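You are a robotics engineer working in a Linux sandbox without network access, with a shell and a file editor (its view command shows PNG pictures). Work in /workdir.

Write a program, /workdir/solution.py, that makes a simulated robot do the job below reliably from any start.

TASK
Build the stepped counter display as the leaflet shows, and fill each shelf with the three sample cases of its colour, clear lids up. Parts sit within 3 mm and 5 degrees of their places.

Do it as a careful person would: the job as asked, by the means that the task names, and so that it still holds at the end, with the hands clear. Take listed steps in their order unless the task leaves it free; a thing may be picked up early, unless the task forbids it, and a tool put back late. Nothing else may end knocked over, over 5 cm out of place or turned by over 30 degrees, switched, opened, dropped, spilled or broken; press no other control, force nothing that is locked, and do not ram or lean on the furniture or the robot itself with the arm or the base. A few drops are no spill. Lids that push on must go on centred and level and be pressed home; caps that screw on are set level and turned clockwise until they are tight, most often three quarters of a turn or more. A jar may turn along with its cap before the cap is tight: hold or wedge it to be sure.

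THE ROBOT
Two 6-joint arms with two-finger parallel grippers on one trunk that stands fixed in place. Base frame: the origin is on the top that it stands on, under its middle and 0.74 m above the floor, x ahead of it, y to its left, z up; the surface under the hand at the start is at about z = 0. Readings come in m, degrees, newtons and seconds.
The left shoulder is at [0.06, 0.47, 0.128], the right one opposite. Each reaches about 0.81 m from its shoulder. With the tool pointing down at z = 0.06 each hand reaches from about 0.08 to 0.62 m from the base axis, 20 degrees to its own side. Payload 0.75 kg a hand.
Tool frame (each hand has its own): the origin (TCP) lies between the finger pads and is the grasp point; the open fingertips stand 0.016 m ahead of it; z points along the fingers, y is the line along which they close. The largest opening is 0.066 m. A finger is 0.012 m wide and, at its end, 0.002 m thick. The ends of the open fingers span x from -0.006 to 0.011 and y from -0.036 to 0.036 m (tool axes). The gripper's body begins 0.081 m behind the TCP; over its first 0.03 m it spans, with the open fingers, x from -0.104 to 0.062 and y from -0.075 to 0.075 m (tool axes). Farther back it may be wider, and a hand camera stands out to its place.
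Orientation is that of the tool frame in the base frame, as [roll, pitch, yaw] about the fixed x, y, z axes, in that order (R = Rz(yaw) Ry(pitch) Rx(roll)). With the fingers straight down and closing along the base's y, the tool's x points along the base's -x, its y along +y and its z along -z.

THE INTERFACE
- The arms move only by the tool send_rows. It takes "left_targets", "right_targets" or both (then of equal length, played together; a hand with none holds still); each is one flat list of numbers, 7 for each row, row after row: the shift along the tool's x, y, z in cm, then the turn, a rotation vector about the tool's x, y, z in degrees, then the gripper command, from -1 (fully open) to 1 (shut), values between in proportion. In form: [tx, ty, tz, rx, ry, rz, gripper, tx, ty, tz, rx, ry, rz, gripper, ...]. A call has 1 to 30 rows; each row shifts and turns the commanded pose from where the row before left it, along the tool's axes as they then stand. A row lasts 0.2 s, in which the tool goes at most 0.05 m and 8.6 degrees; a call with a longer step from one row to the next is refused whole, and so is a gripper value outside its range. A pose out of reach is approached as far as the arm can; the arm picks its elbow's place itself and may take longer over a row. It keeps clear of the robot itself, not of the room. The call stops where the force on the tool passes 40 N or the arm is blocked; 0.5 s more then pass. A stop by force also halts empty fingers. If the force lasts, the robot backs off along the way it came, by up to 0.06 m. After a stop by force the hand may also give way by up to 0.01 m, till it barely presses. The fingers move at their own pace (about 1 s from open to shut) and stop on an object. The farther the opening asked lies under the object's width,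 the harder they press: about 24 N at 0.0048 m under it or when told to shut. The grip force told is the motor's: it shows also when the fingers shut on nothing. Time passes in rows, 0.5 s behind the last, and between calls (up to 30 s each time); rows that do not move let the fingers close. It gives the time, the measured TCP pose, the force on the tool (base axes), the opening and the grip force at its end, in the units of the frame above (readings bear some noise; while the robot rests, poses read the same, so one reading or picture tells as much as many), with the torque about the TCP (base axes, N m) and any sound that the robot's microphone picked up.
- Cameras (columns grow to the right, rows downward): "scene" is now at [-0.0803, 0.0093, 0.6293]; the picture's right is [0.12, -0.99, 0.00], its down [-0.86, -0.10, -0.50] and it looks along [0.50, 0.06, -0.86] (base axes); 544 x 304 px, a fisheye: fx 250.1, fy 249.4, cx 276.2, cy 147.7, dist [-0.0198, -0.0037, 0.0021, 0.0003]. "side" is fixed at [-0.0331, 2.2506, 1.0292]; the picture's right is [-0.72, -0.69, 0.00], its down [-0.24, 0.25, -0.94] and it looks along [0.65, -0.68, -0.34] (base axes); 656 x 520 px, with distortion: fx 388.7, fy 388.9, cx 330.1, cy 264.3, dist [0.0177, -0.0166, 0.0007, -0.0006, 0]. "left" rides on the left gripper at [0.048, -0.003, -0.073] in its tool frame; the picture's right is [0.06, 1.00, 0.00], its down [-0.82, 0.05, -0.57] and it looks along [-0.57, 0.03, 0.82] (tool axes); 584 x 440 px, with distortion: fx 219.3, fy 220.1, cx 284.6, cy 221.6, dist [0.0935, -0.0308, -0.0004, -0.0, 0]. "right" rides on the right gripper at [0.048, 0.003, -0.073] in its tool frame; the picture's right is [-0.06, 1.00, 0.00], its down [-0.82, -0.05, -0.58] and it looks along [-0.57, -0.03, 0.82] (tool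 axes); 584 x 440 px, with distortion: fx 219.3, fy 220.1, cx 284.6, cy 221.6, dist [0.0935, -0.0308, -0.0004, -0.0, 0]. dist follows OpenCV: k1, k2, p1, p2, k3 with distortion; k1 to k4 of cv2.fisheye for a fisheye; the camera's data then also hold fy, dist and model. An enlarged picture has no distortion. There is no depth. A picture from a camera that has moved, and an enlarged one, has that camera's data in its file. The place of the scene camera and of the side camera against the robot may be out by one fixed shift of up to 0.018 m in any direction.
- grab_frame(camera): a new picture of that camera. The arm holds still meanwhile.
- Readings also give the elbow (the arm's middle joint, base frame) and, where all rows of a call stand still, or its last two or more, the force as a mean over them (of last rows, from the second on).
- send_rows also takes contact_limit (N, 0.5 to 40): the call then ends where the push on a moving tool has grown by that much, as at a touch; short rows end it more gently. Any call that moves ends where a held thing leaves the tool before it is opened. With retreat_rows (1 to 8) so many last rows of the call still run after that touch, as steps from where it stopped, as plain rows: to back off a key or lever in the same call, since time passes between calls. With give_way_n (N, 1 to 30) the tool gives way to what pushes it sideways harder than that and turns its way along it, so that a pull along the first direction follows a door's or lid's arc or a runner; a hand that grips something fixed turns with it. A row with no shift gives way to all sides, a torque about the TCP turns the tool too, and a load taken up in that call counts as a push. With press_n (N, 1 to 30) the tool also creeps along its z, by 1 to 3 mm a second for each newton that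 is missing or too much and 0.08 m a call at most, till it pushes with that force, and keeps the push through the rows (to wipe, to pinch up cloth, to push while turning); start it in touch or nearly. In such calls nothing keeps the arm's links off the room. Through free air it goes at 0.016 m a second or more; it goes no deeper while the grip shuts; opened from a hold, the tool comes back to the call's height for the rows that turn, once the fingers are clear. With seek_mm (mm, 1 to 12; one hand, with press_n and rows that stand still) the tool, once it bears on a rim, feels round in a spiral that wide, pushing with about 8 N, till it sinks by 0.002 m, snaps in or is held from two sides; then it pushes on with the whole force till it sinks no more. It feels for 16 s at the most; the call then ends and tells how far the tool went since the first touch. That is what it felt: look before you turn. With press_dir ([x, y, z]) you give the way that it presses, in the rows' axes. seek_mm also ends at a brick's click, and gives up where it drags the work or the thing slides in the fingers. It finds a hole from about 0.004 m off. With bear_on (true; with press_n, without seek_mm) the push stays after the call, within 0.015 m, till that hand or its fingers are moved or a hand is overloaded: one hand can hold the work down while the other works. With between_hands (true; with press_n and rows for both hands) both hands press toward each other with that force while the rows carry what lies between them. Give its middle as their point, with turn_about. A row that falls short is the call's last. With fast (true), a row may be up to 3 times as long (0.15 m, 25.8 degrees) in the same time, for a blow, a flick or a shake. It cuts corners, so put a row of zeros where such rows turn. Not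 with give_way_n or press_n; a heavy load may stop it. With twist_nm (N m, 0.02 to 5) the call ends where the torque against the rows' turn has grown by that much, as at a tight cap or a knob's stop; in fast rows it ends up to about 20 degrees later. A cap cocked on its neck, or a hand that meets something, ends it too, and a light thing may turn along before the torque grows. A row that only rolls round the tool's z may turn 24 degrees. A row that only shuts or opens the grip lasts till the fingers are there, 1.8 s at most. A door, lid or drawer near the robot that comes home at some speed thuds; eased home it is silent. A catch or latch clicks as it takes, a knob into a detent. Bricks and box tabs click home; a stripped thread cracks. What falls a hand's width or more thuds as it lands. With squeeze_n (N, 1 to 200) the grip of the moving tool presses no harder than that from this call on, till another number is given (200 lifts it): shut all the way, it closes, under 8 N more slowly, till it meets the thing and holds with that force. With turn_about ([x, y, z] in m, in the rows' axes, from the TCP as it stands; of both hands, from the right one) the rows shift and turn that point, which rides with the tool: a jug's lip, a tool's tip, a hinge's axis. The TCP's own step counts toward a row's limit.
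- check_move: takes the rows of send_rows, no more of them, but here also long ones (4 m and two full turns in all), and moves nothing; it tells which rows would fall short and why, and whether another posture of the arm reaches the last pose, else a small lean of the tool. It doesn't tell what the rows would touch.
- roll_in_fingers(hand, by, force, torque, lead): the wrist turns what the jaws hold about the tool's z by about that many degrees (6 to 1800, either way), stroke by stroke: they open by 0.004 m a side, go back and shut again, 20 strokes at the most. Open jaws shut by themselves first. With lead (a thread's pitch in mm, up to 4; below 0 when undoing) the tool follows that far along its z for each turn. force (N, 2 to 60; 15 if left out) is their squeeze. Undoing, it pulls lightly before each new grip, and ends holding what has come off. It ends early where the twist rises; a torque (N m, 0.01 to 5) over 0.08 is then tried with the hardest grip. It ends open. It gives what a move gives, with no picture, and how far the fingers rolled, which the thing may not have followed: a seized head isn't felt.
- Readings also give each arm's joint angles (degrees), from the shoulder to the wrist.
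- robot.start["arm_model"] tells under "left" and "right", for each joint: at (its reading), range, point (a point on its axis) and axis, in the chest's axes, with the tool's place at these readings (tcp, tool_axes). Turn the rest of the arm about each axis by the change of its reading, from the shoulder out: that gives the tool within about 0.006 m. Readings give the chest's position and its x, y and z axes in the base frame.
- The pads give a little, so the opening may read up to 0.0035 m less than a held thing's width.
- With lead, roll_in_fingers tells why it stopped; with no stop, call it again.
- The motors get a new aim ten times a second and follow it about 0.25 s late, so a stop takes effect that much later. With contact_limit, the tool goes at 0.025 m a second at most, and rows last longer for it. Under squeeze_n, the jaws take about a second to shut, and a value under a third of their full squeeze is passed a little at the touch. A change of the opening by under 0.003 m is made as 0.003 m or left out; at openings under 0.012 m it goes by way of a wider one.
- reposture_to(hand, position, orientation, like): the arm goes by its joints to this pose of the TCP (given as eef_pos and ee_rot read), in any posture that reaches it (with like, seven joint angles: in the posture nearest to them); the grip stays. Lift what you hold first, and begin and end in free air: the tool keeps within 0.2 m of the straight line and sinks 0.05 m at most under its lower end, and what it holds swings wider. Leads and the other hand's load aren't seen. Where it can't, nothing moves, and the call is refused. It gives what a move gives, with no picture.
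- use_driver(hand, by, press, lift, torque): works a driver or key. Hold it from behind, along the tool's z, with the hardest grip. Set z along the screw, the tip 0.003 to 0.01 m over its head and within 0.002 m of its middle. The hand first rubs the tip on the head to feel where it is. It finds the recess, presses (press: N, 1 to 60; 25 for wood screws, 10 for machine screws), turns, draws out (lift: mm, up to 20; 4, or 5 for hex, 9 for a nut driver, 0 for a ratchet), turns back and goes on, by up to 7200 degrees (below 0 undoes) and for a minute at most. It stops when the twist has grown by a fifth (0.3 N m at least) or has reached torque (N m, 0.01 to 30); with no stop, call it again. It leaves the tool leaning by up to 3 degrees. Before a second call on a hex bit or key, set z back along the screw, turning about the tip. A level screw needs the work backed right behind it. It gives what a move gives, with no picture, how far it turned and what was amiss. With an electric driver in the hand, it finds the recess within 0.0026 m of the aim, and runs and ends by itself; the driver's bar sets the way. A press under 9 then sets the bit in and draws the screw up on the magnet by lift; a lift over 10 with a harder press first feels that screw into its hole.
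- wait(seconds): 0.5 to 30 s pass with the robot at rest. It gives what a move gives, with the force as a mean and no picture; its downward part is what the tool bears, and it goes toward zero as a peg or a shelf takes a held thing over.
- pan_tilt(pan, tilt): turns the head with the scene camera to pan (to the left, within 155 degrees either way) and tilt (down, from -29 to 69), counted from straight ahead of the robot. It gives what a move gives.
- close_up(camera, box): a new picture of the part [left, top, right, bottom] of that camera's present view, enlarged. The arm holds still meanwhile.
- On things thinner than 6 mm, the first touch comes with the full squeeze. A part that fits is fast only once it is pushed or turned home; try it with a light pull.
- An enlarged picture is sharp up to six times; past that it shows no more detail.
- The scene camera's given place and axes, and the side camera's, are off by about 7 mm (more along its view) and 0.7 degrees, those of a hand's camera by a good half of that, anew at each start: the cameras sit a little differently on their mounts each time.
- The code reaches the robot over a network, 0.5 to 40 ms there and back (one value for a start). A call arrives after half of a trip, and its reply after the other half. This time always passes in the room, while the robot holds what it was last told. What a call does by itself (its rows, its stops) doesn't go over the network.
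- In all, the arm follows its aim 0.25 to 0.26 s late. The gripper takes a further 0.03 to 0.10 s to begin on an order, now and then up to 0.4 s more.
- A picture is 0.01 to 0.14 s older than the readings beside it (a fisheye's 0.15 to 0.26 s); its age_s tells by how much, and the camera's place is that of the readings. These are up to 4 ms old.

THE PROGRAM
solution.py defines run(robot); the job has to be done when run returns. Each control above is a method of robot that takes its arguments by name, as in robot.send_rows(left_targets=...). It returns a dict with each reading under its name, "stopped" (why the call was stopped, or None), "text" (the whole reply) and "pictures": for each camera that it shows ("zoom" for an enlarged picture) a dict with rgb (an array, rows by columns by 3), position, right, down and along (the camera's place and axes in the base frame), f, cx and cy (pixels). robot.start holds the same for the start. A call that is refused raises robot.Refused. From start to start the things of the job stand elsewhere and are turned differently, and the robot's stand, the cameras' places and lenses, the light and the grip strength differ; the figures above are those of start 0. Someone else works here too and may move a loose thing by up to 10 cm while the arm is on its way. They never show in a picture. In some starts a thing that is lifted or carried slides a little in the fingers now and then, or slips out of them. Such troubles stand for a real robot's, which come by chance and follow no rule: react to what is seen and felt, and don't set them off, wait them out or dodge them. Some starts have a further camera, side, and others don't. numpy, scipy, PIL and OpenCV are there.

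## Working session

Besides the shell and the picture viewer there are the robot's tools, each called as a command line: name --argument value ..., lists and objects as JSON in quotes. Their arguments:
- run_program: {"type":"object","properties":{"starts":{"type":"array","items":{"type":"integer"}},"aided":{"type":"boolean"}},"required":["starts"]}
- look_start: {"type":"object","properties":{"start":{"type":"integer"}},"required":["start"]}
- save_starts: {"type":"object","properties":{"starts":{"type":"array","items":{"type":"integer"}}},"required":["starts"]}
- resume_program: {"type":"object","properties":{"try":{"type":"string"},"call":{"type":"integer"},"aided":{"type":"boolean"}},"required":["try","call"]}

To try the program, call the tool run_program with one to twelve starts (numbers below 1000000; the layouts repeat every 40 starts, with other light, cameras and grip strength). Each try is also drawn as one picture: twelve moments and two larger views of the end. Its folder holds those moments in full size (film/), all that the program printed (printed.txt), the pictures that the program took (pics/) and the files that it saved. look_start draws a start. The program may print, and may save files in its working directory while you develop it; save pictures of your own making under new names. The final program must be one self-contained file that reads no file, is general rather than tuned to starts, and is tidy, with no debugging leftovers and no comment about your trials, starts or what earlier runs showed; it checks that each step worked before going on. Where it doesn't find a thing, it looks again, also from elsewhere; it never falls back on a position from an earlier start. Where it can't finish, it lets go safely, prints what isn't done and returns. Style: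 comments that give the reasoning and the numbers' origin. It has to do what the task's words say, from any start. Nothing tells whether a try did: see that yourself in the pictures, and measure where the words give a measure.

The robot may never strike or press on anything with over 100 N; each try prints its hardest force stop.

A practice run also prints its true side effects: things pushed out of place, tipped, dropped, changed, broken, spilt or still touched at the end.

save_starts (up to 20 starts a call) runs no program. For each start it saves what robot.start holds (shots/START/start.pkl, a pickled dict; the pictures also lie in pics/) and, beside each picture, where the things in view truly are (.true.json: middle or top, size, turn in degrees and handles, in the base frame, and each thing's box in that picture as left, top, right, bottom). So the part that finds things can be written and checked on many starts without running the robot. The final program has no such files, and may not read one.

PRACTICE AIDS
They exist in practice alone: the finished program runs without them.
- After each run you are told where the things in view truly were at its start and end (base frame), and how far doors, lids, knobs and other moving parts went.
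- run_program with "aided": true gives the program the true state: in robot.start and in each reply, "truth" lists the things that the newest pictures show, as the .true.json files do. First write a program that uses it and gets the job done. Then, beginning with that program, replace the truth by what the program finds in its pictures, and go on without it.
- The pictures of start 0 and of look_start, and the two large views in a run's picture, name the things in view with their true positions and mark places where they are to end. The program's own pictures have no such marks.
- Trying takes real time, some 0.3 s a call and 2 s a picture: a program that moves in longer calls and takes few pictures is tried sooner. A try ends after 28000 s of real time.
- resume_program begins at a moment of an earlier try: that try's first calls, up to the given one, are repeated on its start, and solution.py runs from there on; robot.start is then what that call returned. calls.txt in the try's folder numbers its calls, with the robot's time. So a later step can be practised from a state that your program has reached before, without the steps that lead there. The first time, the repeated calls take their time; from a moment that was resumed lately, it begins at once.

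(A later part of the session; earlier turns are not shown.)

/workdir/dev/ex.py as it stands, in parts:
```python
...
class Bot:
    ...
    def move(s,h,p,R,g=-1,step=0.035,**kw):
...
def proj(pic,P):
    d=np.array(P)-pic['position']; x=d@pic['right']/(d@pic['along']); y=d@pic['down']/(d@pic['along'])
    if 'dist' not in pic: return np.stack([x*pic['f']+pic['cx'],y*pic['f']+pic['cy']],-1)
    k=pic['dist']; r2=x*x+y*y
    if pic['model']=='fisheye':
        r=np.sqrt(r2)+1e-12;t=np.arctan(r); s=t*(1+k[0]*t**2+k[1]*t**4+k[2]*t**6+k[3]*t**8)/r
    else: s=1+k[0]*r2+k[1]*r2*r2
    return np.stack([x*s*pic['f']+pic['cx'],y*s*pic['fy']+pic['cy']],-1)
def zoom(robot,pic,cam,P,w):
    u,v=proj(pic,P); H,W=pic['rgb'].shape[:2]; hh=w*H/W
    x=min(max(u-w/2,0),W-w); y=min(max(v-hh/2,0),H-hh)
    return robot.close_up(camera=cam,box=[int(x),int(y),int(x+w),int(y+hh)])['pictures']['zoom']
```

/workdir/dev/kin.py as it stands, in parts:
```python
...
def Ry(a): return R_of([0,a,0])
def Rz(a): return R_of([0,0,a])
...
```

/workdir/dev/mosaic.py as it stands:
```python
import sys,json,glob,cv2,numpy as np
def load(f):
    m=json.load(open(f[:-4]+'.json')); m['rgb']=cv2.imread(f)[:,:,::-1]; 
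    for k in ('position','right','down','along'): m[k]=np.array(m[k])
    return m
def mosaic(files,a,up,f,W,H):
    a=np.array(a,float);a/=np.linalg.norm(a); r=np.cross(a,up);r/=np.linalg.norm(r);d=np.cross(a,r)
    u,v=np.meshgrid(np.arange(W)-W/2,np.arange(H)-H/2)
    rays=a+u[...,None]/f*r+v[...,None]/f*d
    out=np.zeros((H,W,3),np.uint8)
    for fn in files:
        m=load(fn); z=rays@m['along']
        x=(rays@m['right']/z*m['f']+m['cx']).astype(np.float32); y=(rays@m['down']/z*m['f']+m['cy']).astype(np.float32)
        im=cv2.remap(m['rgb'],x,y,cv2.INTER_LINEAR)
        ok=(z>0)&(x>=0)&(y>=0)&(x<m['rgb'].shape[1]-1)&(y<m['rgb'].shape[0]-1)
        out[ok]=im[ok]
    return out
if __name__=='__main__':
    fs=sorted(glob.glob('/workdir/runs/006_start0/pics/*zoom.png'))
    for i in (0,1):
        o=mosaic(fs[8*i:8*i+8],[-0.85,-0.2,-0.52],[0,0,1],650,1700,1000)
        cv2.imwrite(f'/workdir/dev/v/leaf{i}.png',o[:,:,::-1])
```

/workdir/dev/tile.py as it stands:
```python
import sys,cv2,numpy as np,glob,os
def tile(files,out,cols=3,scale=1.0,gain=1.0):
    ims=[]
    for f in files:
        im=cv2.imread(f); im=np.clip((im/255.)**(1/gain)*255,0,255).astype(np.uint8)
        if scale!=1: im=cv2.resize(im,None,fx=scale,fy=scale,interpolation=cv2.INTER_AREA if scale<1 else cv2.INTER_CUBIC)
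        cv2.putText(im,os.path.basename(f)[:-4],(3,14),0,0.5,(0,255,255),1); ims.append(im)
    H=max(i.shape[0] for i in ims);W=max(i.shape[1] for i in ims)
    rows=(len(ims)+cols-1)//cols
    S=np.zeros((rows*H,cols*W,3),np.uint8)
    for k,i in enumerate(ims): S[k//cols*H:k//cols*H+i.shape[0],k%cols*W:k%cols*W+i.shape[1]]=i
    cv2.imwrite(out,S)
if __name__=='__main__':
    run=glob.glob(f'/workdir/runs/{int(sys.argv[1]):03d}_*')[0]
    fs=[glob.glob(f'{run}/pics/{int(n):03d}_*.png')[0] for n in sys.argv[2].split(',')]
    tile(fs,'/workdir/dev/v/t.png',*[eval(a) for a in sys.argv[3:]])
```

View /workdir/dev/v/t.png

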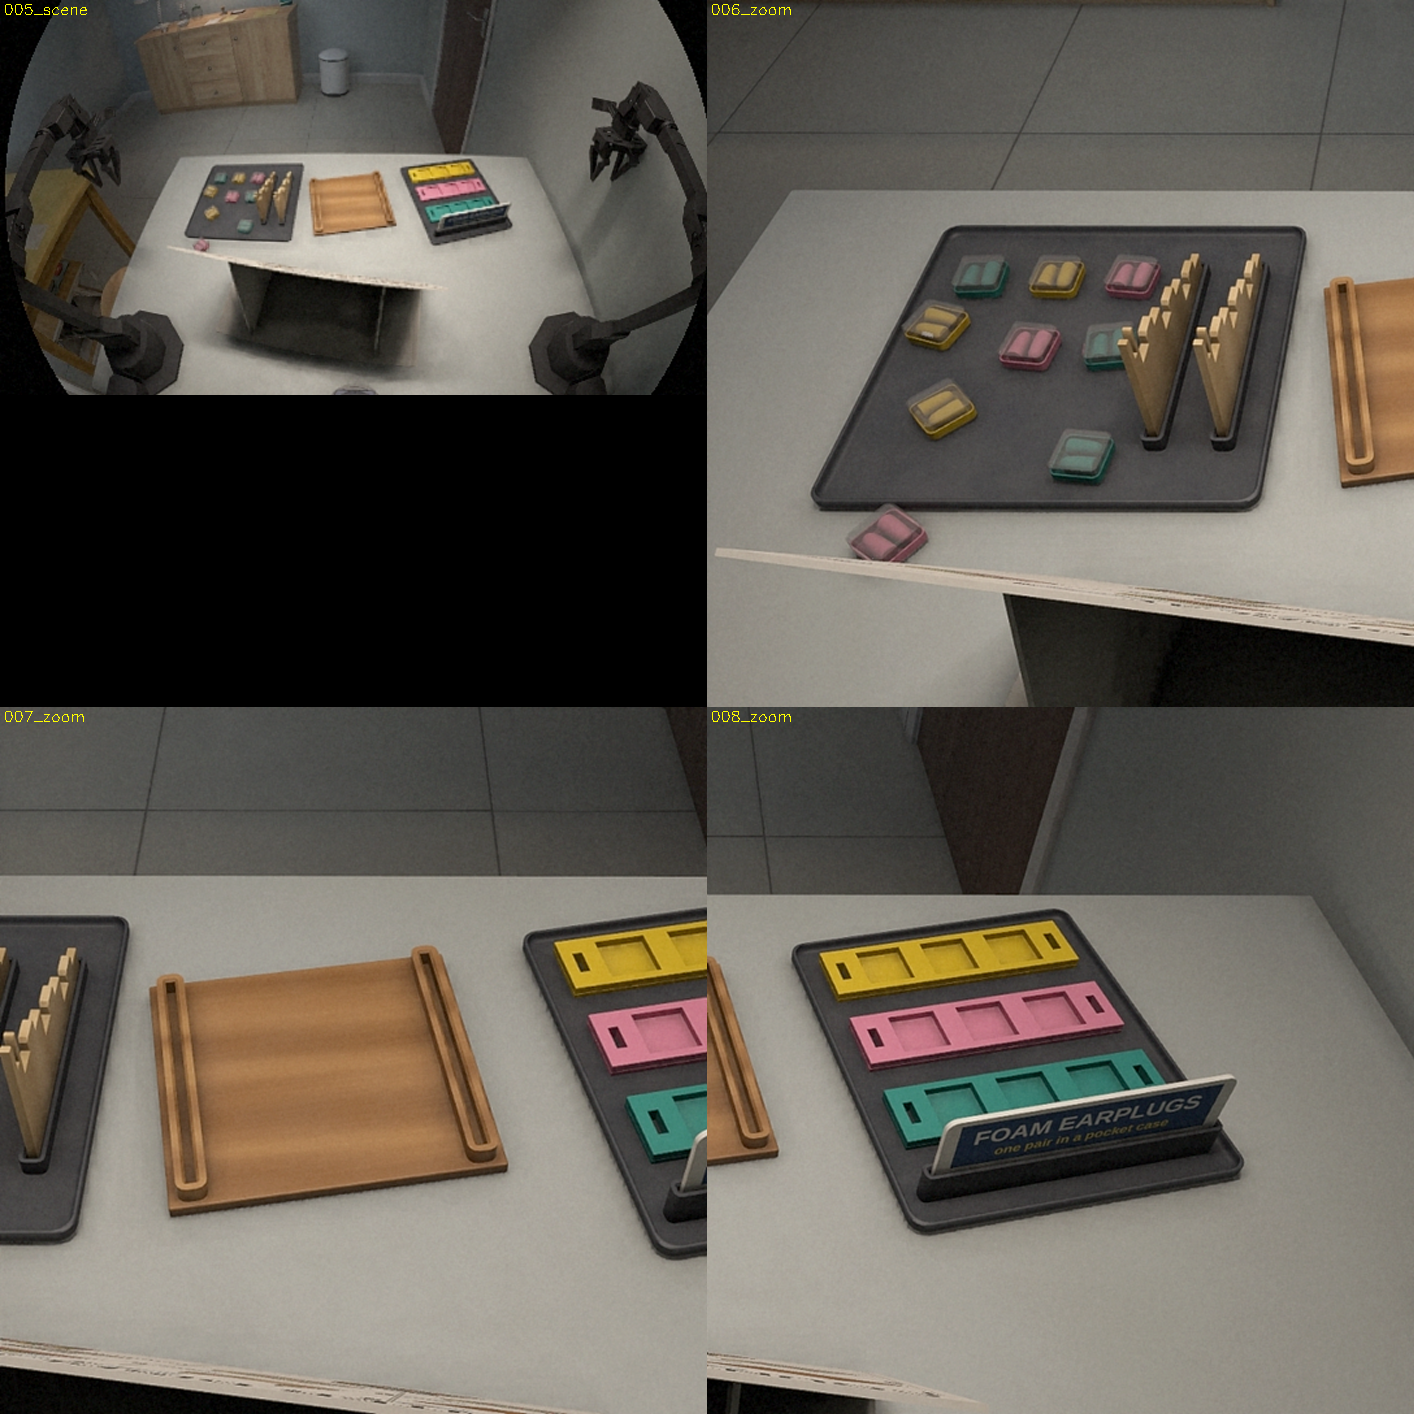

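```bash
cd /workdir; python3 dev/tile.py 7 11,12,16,19,23,24,32,35,39 3 1.0 1.3
```

```text
(no output)
```

View /workdir/dev/v/t.png

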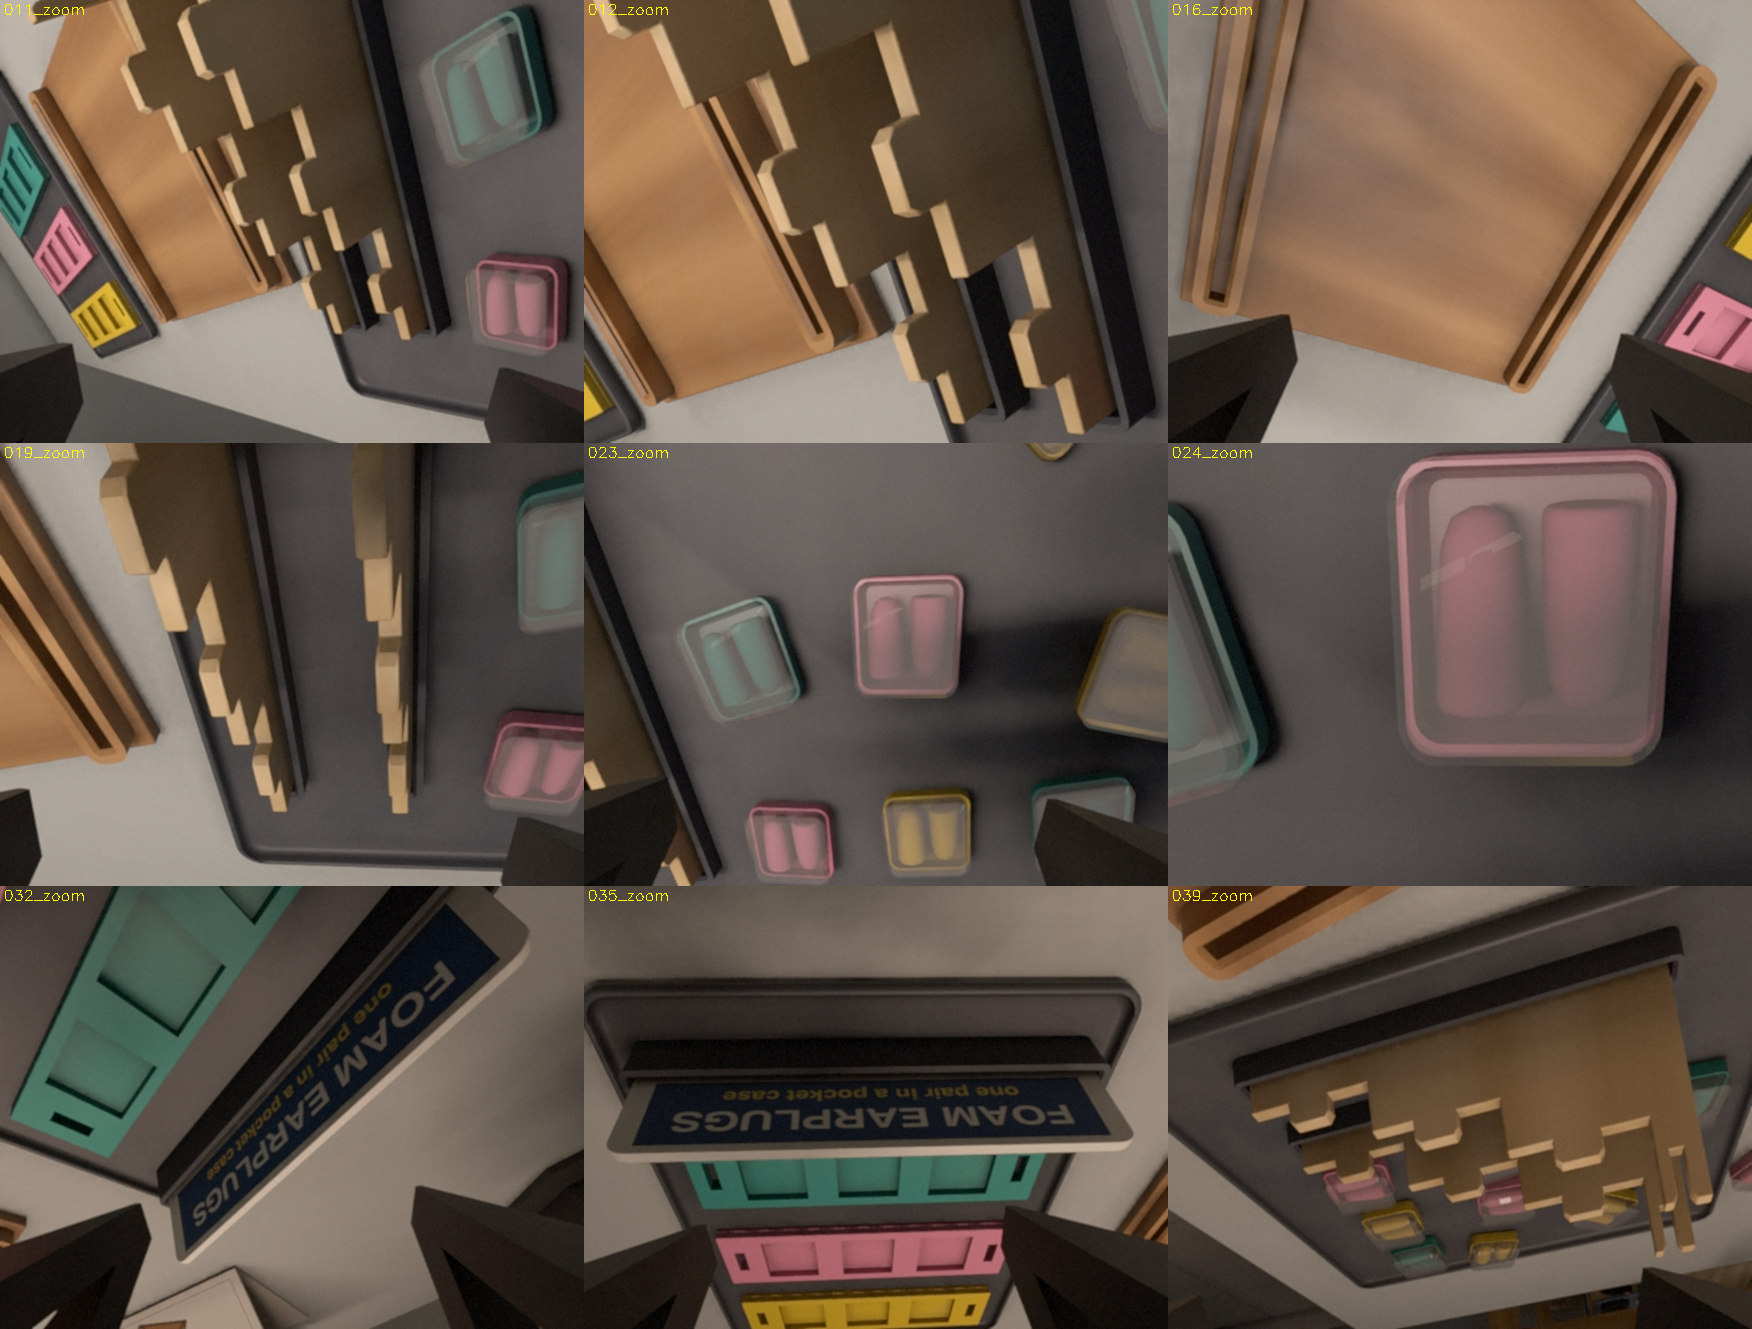

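```bash
cd /workdir; cat >> dev/ex.py <<'E'
def tool(azim,tilt,flip=False):
    """fingers lean by tilt toward the horizontal direction azim; they close across it"""
    R=Rz(azim)@Ry(-tilt)@D
    return R@Rz(180) if flip else R
def grip(b,h,g,**kw):
    b.r=b.robot.send_rows(**{h+'_targets':[0,0,0,0,0,0,g]},**kw); print('grip',b.r[h+'_gripper_width'],b.r[h+'_finger_force'])
E
cat > solution.py <<'E'
import sys; sys.path.insert(0,'/workdir/dev')
from ex import *
def run(robot):
    b=Bot(robot)
    robot.pan_tilt(pan=0,tilt=46)
    b.move('right',[0.40,-0.35,0.25],D)
    b.move('left',[0.45,0.15,0.24],tool(10,25))
    b.move('left',[0.47,0.095,0.15],tool(10,25),g=0)
    b.move('left',[0.47,0.095,0.06],tool(10,25),g=0)
    pic=robot.grab_frame(camera='scene')['pictures']['scene']
    zoom(robot,pic,'scene',(0.5,0.05,0.03),130)
    robot.grab_frame(camera='left')
    b.move('left',[0.47,0.095,0.03],tool(10,25),g=0,step=0.01,contact_limit=15)
    grip(b,'left',1)
    robot.grab_frame(camera='left')
    b.move('left',[0.44,0.085,0.03],tool(-5,25),g=1,step=0.01)
    b.move('left',[0.47,0.08,0.03],tool(-30,25),g=1,step=0.01)
    grip(b,'left',0)
    b.move('left',[0.45,0.1,0.2],tool(-30,25),g=0)
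    zoom(robot,pic,'scene',(0.5,0.0,0.03),130)
    b.move('right',[0.47,-0.3,0.16],tool(10,0),g=1)
    b.move('right',[0.49,-0.282,0.06],tool(10,0),g=1)
    b.move('right',[0.49,-0.282,0.01],tool(10,0),g=1,step=0.005,contact_limit=8)
    zoom(robot,pic,'scene',(0.5,-0.28,0.03),130)
    b.move('right',[0.45,-0.29,0.025],tool(10,0),g=1,step=0.005,contact_limit=15)
    zoom(robot,pic,'scene',(0.5,-0.28,0.03),130)
E
```

```text
(no output)
```

run_program --starts '[0]'

```text
start 0: the program ran to its end; ended at 23 s after 22 calls; force stops 0; side effects: show shelf teal is still touched; show header is still touched; picture: runs/008_start0/film.png
truly, at the start (base frame, m): display plinth middle [0.52, 0.017, 0.011], turned 100.0 degrees; stepped cheek middle [0.53, 0.187, 0.055], turned 90.0 degrees; stepped cheek middle [0.53, 0.235, 0.055], turned 90.0 degrees; display shelf middle [0.562, -0.266, 0.009], turned 102.0 degrees; sample case middle [0.53, 0.345, 0.013], turned 83.0 degrees; sample case middle [0.605, 0.285, 0.013], turned 83.0 degrees; sample case middle [0.364, 0.391, 0.009], turned 147.0 degrees; display shelf middle [0.49, -0.282, 0.009], turned 102.0 degrees; sample case middle [0.605, 0.405, 0.013], turned 93.0 degrees; sample case middle [0.427, 0.28, 0.013], turned -6.0 degrees; sample case middle [0.53, 0.285, 0.013], turned 98.0 degrees; display shelf middle [0.635, -0.251, 0.009], turned 102.0 degrees; sample case middle [0.469, 0.39, 0.013], turned 44.0 degrees; sample case middle [0.552, 0.422, 0.013], turned 163.0 degrees; sample case middle [0.605, 0.345, 0.013], turned 88.0 degrees; header sign middle [0.429, -0.294, 0.042], turned 102.0 degrees
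truly, at the end (base frame, m): display plinth middle [0.449, -0.019, 0.011], turned 68.0 degrees; stepped cheek middle [0.53, 0.187, 0.055], turned 90.0 degrees; stepped cheek middle [0.53, 0.235, 0.055], turned 90.0 degrees; display shelf middle [0.56, -0.267, 0.009], turned 102.0 degrees; sample case middle [0.53, 0.345, 0.013], turned 83.0 degrees; sample case middle [0.605, 0.285, 0.013], turned 83.0 degrees; sample case middle [0.364, 0.391, 0.009], turned 147.0 degrees; display shelf middle [0.463, -0.288, 0.009], turned 104.0 degrees; sample case middle [0.605, 0.405, 0.013], turned 93.0 degrees; sample case middle [0.427, 0.28, 0.013], turned -6.0 degrees; sample case middle [0.53, 0.285, 0.013], turned 98.0 degrees; display shelf middle [0.633, -0.252, 0.009], turned 102.0 degrees; sample case middle [0.469, 0.39, 0.013], turned 44.0 degrees; sample case middle [0.552, 0.422, 0.013], turned 163.0 degrees; sample case middle [0.605, 0.345, 0.013], turned 88.0 degrees; header sign middle [0.426, -0.295, 0.042], turned 102.0 degrees
right want [ 0.4  -0.35  0.25] [180.   0. 180.] got [0.4026, -0.349, 0.2462] [179.4, -0.7, 179.9] [19.0, 1.1, 0.0, 85.2, 0.8, 94.2, 19.1] [9.2, 2.5, 3.6] None
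left want [0.45 0.15 0.24] [-180.   25. -170.] got [0.4435, 0.1499, 0.239] [179.8, 24.2, -170.3] [47.8, 18.8, 0.0, 65.8, -20.5, 82.6, 57.9] [-6.9, 8.4, -4.3] None
left want [0.47  0.095 0.15 ] [-180.   25. -170.] got [0.4753, 0.0979, 0.1501] [-180.0, 25.0, -169.6] [49.4, 32.4, 0.0, 61.1, -22.3, 74.5, 63.5] [-8.5, 9.5, -2.1] None
left want [0.47  0.095 0.06 ] [-180.   25. -170.] got [0.4741, 0.0927, 0.0668] [-179.4, 25.6, -169.7] [49.9, 35.9, 0.0, 71.3, -24.9, 61.3, 69.9] [1.0, -1.4, 3.2] None
left want [0.47  0.095 0.03 ] [-180.   25. -170.] got [0.4716, 0.0937, 0.0301] [-180.0, 25.2, -170.3] [50.0, 38.3, 0.0, 74.3, -26.0, 56.8, 72.0] [2.2, -0.6, 4.6] None
grip 0.024 24.1
left want [0.44  0.085 0.03 ] [180.  25. 175.] got [0.455, 0.0968, 0.0293] [-179.4, 25.6, 178.7] [50.1, 33.3, 0.0, 83.8, -25.4, 47.8, 63.3] [12.7, -7.9, 3.9] None
left want [0.47 0.08 0.03] [180.  25. 150.] got [0.4505, 0.0703, 0.028] [-179.8, 23.7, 148.2] [47.9, 33.1, 0.0, 83.9, -9.5, 40.6, 21.9] [-6.8, 7.6, 3.2] None
grip 0.0326 0.1
left want [0.45 0.1  0.2 ] [180.  25. 150.] got [0.4525, 0.1005, 0.1821] [179.6, 23.7, 149.8] [45.7, 20.9, 0.0, 73.3, -7.4, 63.2, 17.6] [-0.6, 0.2, -4.5] None
right want [ 0.47 -0.3   0.16] [-180.    0. -170.] got [0.4672, -0.3026, 0.164] [-180.0, -0.1, -170.3] [22.3, 16.6, 0.0, 80.1, 0.1, 83.5, 12.5] [-7.5, -2.1, -1.3] None
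right want [ 0.49  -0.282  0.06 ] [-180.    0. -170.] got [0.496, -0.281, 0.0639] [180.0, 1.0, -169.8] [23.6, 27.3, 0.0, 82.9, -0.3, 68.9, 13.4] [1.0, 0.2, 2.8] None
right want [ 0.49  -0.282  0.01 ] [-180.    0. -170.] got [0.4908, -0.2809, 0.025] [179.9, 0.2, -169.8] [23.7, 29.9, 0.0, 86.6, 0.0, 63.4, 13.5] [-6.5, -3.0, -0.6] stopped in row 11 (right hand): the force on the tool changed by as much as was asked; the commanded pose now lies on the row's line, as far along as the tool got
right want [ 0.45  -0.29   0.025] [-180.    0. -170.] got [0.4542, -0.2917, 0.0242] [-179.7, -0.4, -170.8] [24.4, 24.0, 0.0, 96.8, -0.3, 59.7, 15.3] [12.7, 5.4, -0.1] None
```

```bash
cd /workdir; ls runs/008_start0/pics/*.png | xargs -n1 basename | tr '\n' ' '
```

```text
000_left.png 000_right.png 000_scene.png 000_side.png 007_scene.png 008_zoom.png 009_left.png 012_left.png 018_zoom.png 023_zoom.png 025_zoom.png 
```

```bash
cd /workdir; python3 dev/tile.py 8 8,9,12,18,23,25 3 1.0 1.3; stat -c '%y %n' runs/008_start0/pics/*.png | cut -c12-22,36-
```

```text
00:00:00.00 runs/008_start0/pics/000_left.png
00:00:00.00 runs/008_start0/pics/000_right.png
00:00:00.00 runs/008_start0/pics/000_scene.png
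00:00:00.00 runs/008_start0/pics/000_side.png
00:00:00.00 runs/008_start0/pics/007_scene.png
00:00:00.00 runs/008_start0/pics/008_zoom.png
00:00:00.00 runs/008_start0/pics/009_left.png
00:00:00.00 runs/008_start0/pics/012_left.png
00:00:00.00 runs/008_start0/pics/018_zoom.png
00:00:00.00 runs/008_start0/pics/023_zoom.png
00:00:00.00 runs/008_start0/pics/025_zoom.png
```

View /workdir/dev/v/t.png

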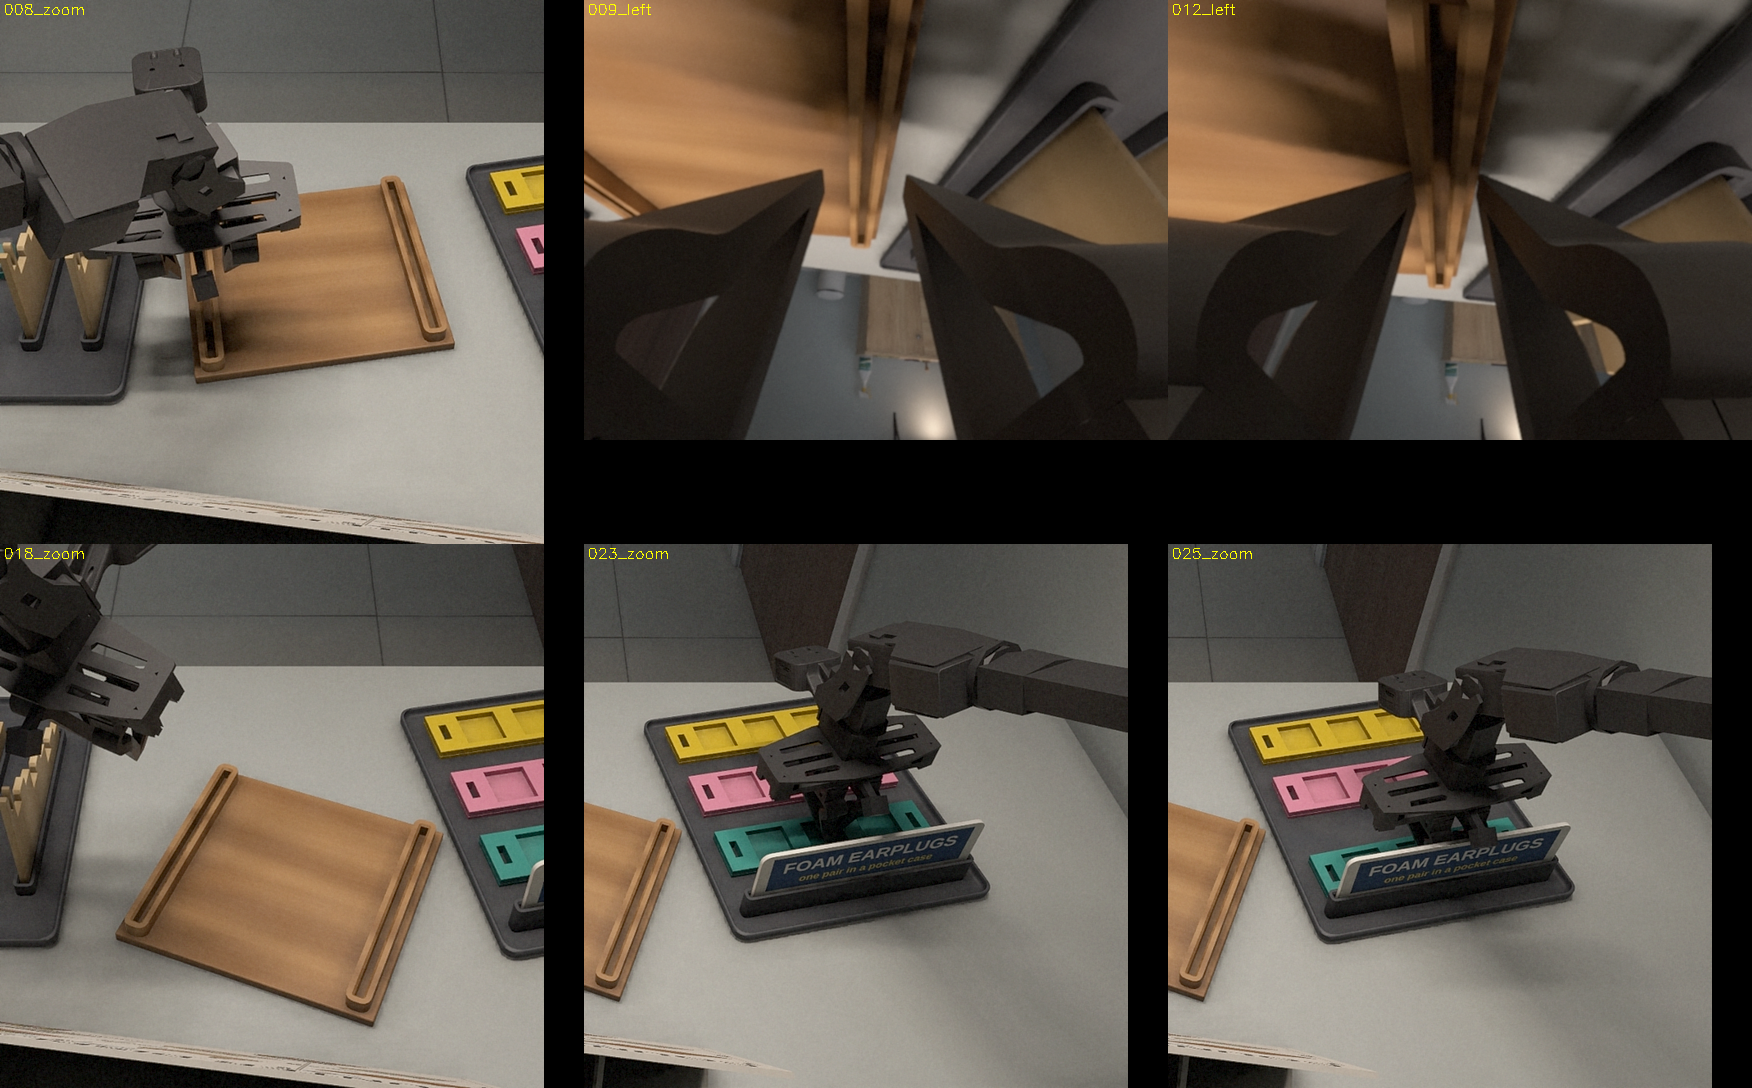

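```bash
cd /workdir; cat > dev/rect.py <<'E'
import glob
from mosaic import load
from ex import *
import cv2
def pic(run,n): return load(glob.glob(f'/workdir/runs/{run:03d}_*/pics/{n:03d}_*.png')[0])
def rect(m,O,ex,ey,xr,yr,s=4,grid=10):
    xs=np.arange(xr[0],xr[1],1/s);ys=np.arange(yr[1],yr[0],-1/s)
    X,Y=np.meshgrid(xs,ys); P=np.array(O)+X[...,None]*np.array(ex)/1000+Y[...,None]*np.array(ey)/1000
    uv=proj(m,P).astype(np.float32); im=cv2.remap(np.ascontiguousarray(m['rgb']),uv[...,0],uv[...,1],cv2.INTER_CUBIC)
    im=np.clip((im/255.)**0.7*255,0,255).astype(np.uint8)
    if grid:
      for x in range(int(np.ceil(xr[0]/grid))*grid,xr[1],grid):
        for y in range(int(np.ceil(yr[0]/grid))*grid,yr[1],grid):
            cv2.circle(im,(int((x-xr[0])*s),int((yr[1]-y)*s)),1,(255,0,0),-1)
        if x%20==0: cv2.putText(im,str(x),(int((x-xr[0])*s)-8,12),0,0.4,(0,0,255),1)
      for y in range(int(np.ceil(yr[0]/20))*20,yr[1],20): cv2.putText(im,str(y),(0,int((yr[1]-y)*s)+4),0,0.4,(0,0,255),1)
    return im[:,:,::-1]
def stack(ims,out):
    W=max(i.shape[1] for i in ims)
    cv2.imwrite(out,np.vstack([np.pad(i,((0,4),(0,W-i.shape[1]),(0,0))) for i in ims]))
if __name__=='__main__':
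    a=rect(pic(7,8),(0.562,-0.266,0.014),Rz(102)[:,0],Rz(102)[:,1],(-115,115),(-40,40),5)
    b=rect(pic(7,39),(0.53,0.184,0.004),[1,0,0],[0,0,1],(-115,115),(-10,120),5)
    stack([a,b],'/workdir/dev/v/t.png')
E
cd dev; python3 rect.py
```

```text
(no output)
```

View /workdir/dev/v/t.png

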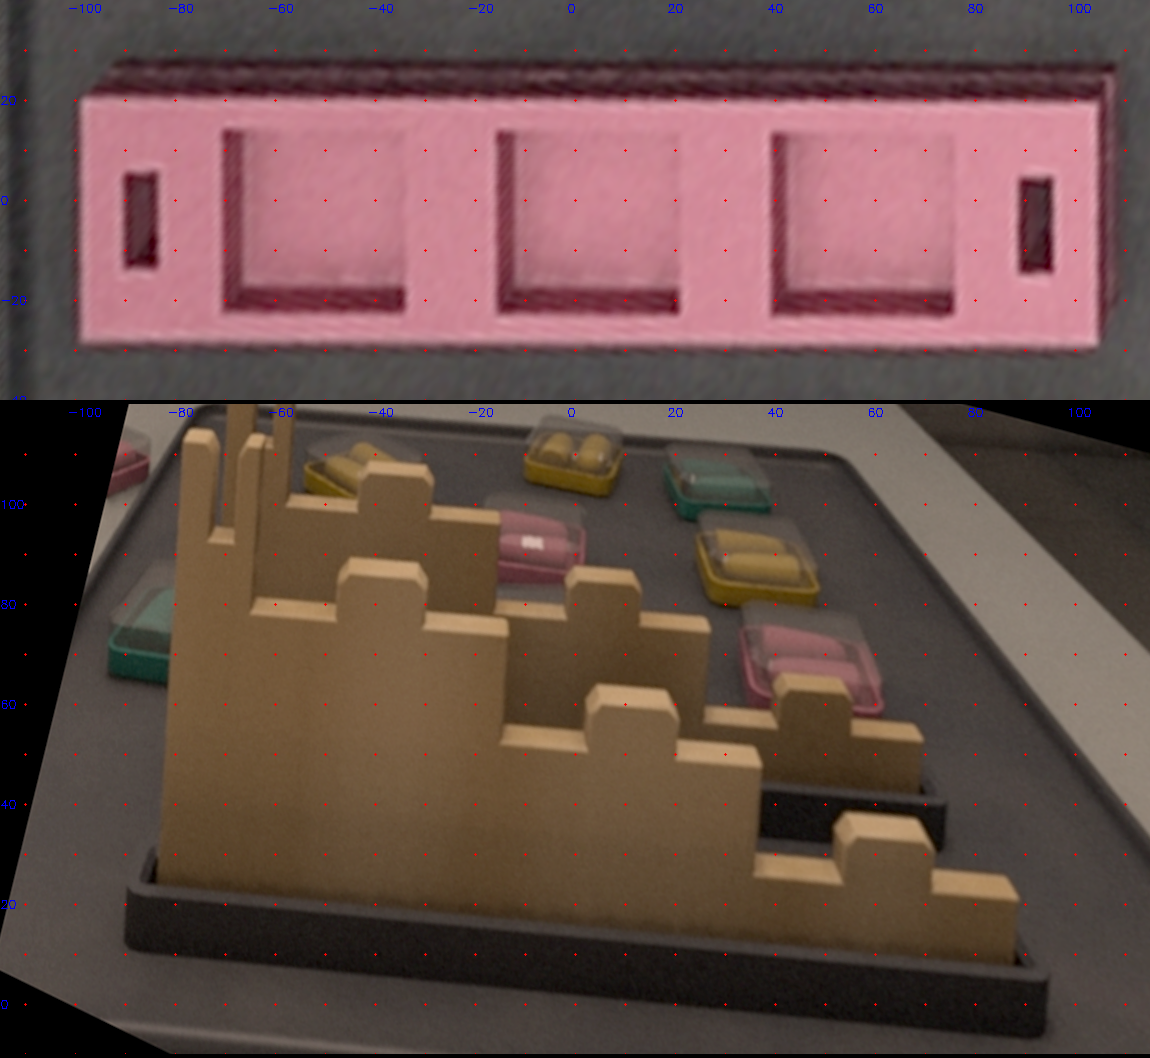

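```bash
cd /workdir/dev; cat > t2.py <<'E'
from rect import *
a=rect(pic(7,6),(0.53,0.187,0.008),[0,-1,0],[1,0,0],(-300,70),(-200,170),1.6,20)
b=rect(pic(7,8),(0.562,-0.266,0.008),-Rz(102)[:,0],-Rz(102)[:,1],(-160,160),(-220,150),1.6,20)
c=rect(pic(7,7),(0.52,0.017,0.021),-Rz(100)[:,0],-Rz(100)[:,1],(-130,130),(-130,130),2.3,10)
d=rect(pic(7,5),(0.0,0.0,0.0),[0,-1,0],[1,0,0],(-700,700),(-50,800),0.45,100)
def pad(i): return np.pad(i,((0,600-i.shape[0]),(0,5),(0,0)))
stack([np.hstack([pad(a),pad(b)]),np.hstack([pad(c),pad(d)])],'/workdir/dev/v/t.png')
E
python3 t2.py
```

```text
(no output)
```

View /workdir/dev/v/t.png

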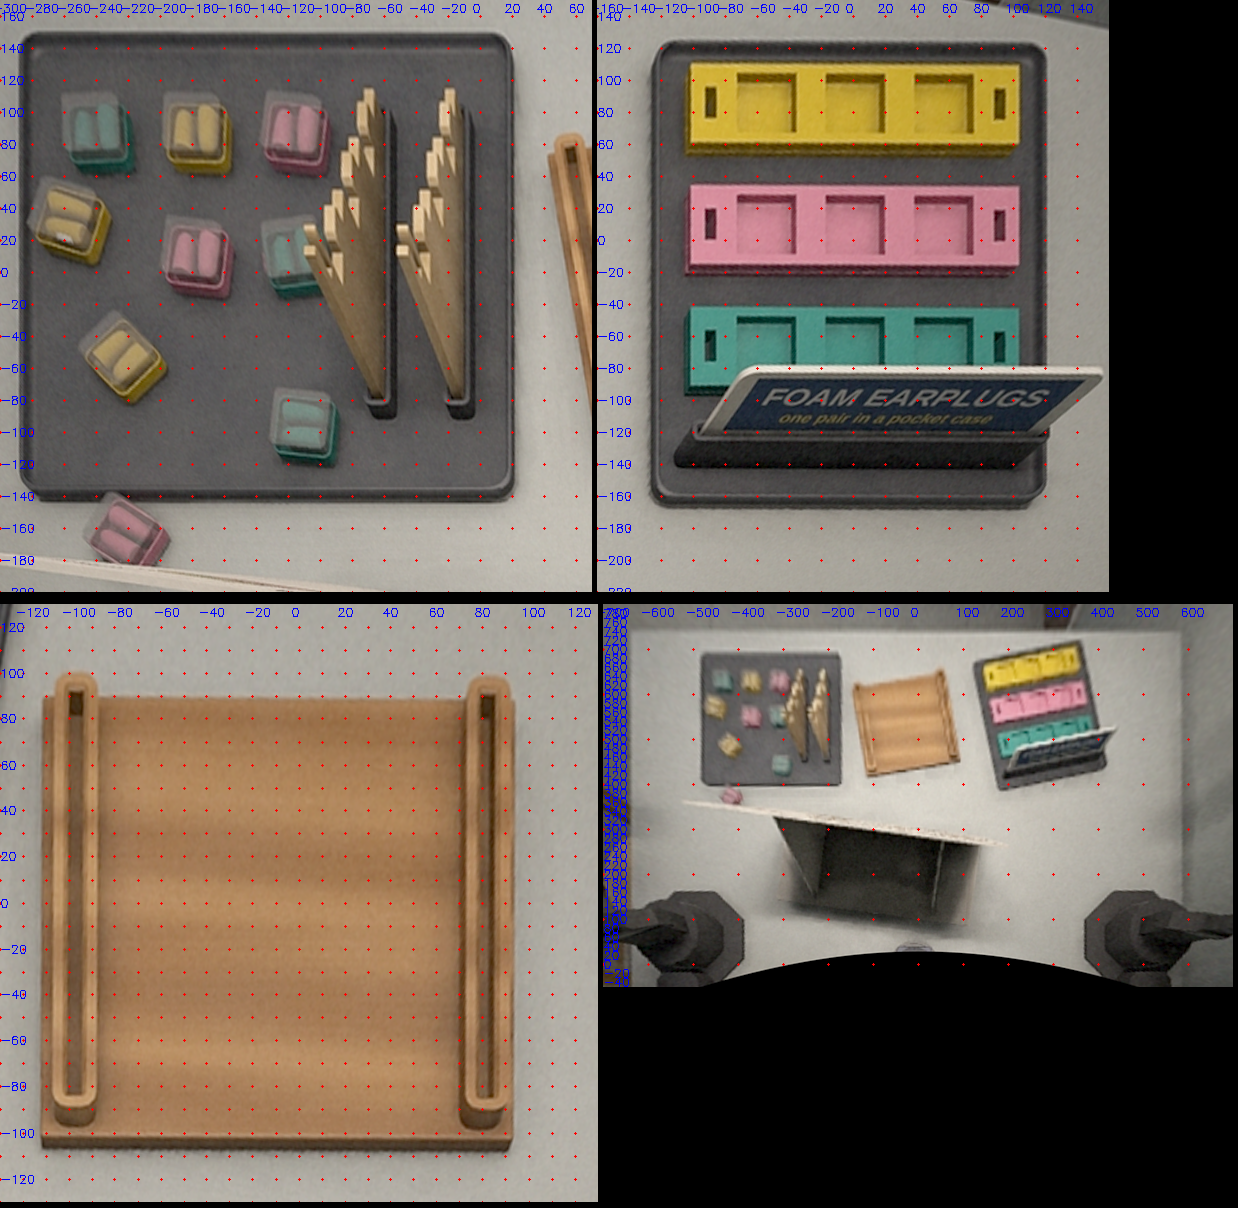

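```bash
cd /workdir; cat > solution.py <<'E'
import sys; sys.path.insert(0,'/workdir/dev')
from ex import *
import builtins, ex
ex.print=lambda *a,**k:None
def run(robot):
    b=Bot(robot)
    robot.pan_tilt(pan=0,tilt=46)
    for h,p in (('right',[0.33,-0.42,0.27]),('left',[0.33,0.5,0.27])):
        q=np.array(b.r[h+'_eef_pos']); q[2]=max(q[2],0.23)
        b.move(h,p,D)
    pic=robot.grab_frame(camera='scene')['pictures']['scene']
    for P in [(0.48,0.28,0.02),(0.5,-0.02,0.02),(0.52,-0.3,0.02)]: zoom(robot,pic,'scene',P,130)
    zoom(robot,pic,'scene',(0.3,0.03,0),280)
E
```

```text
(no output)
```

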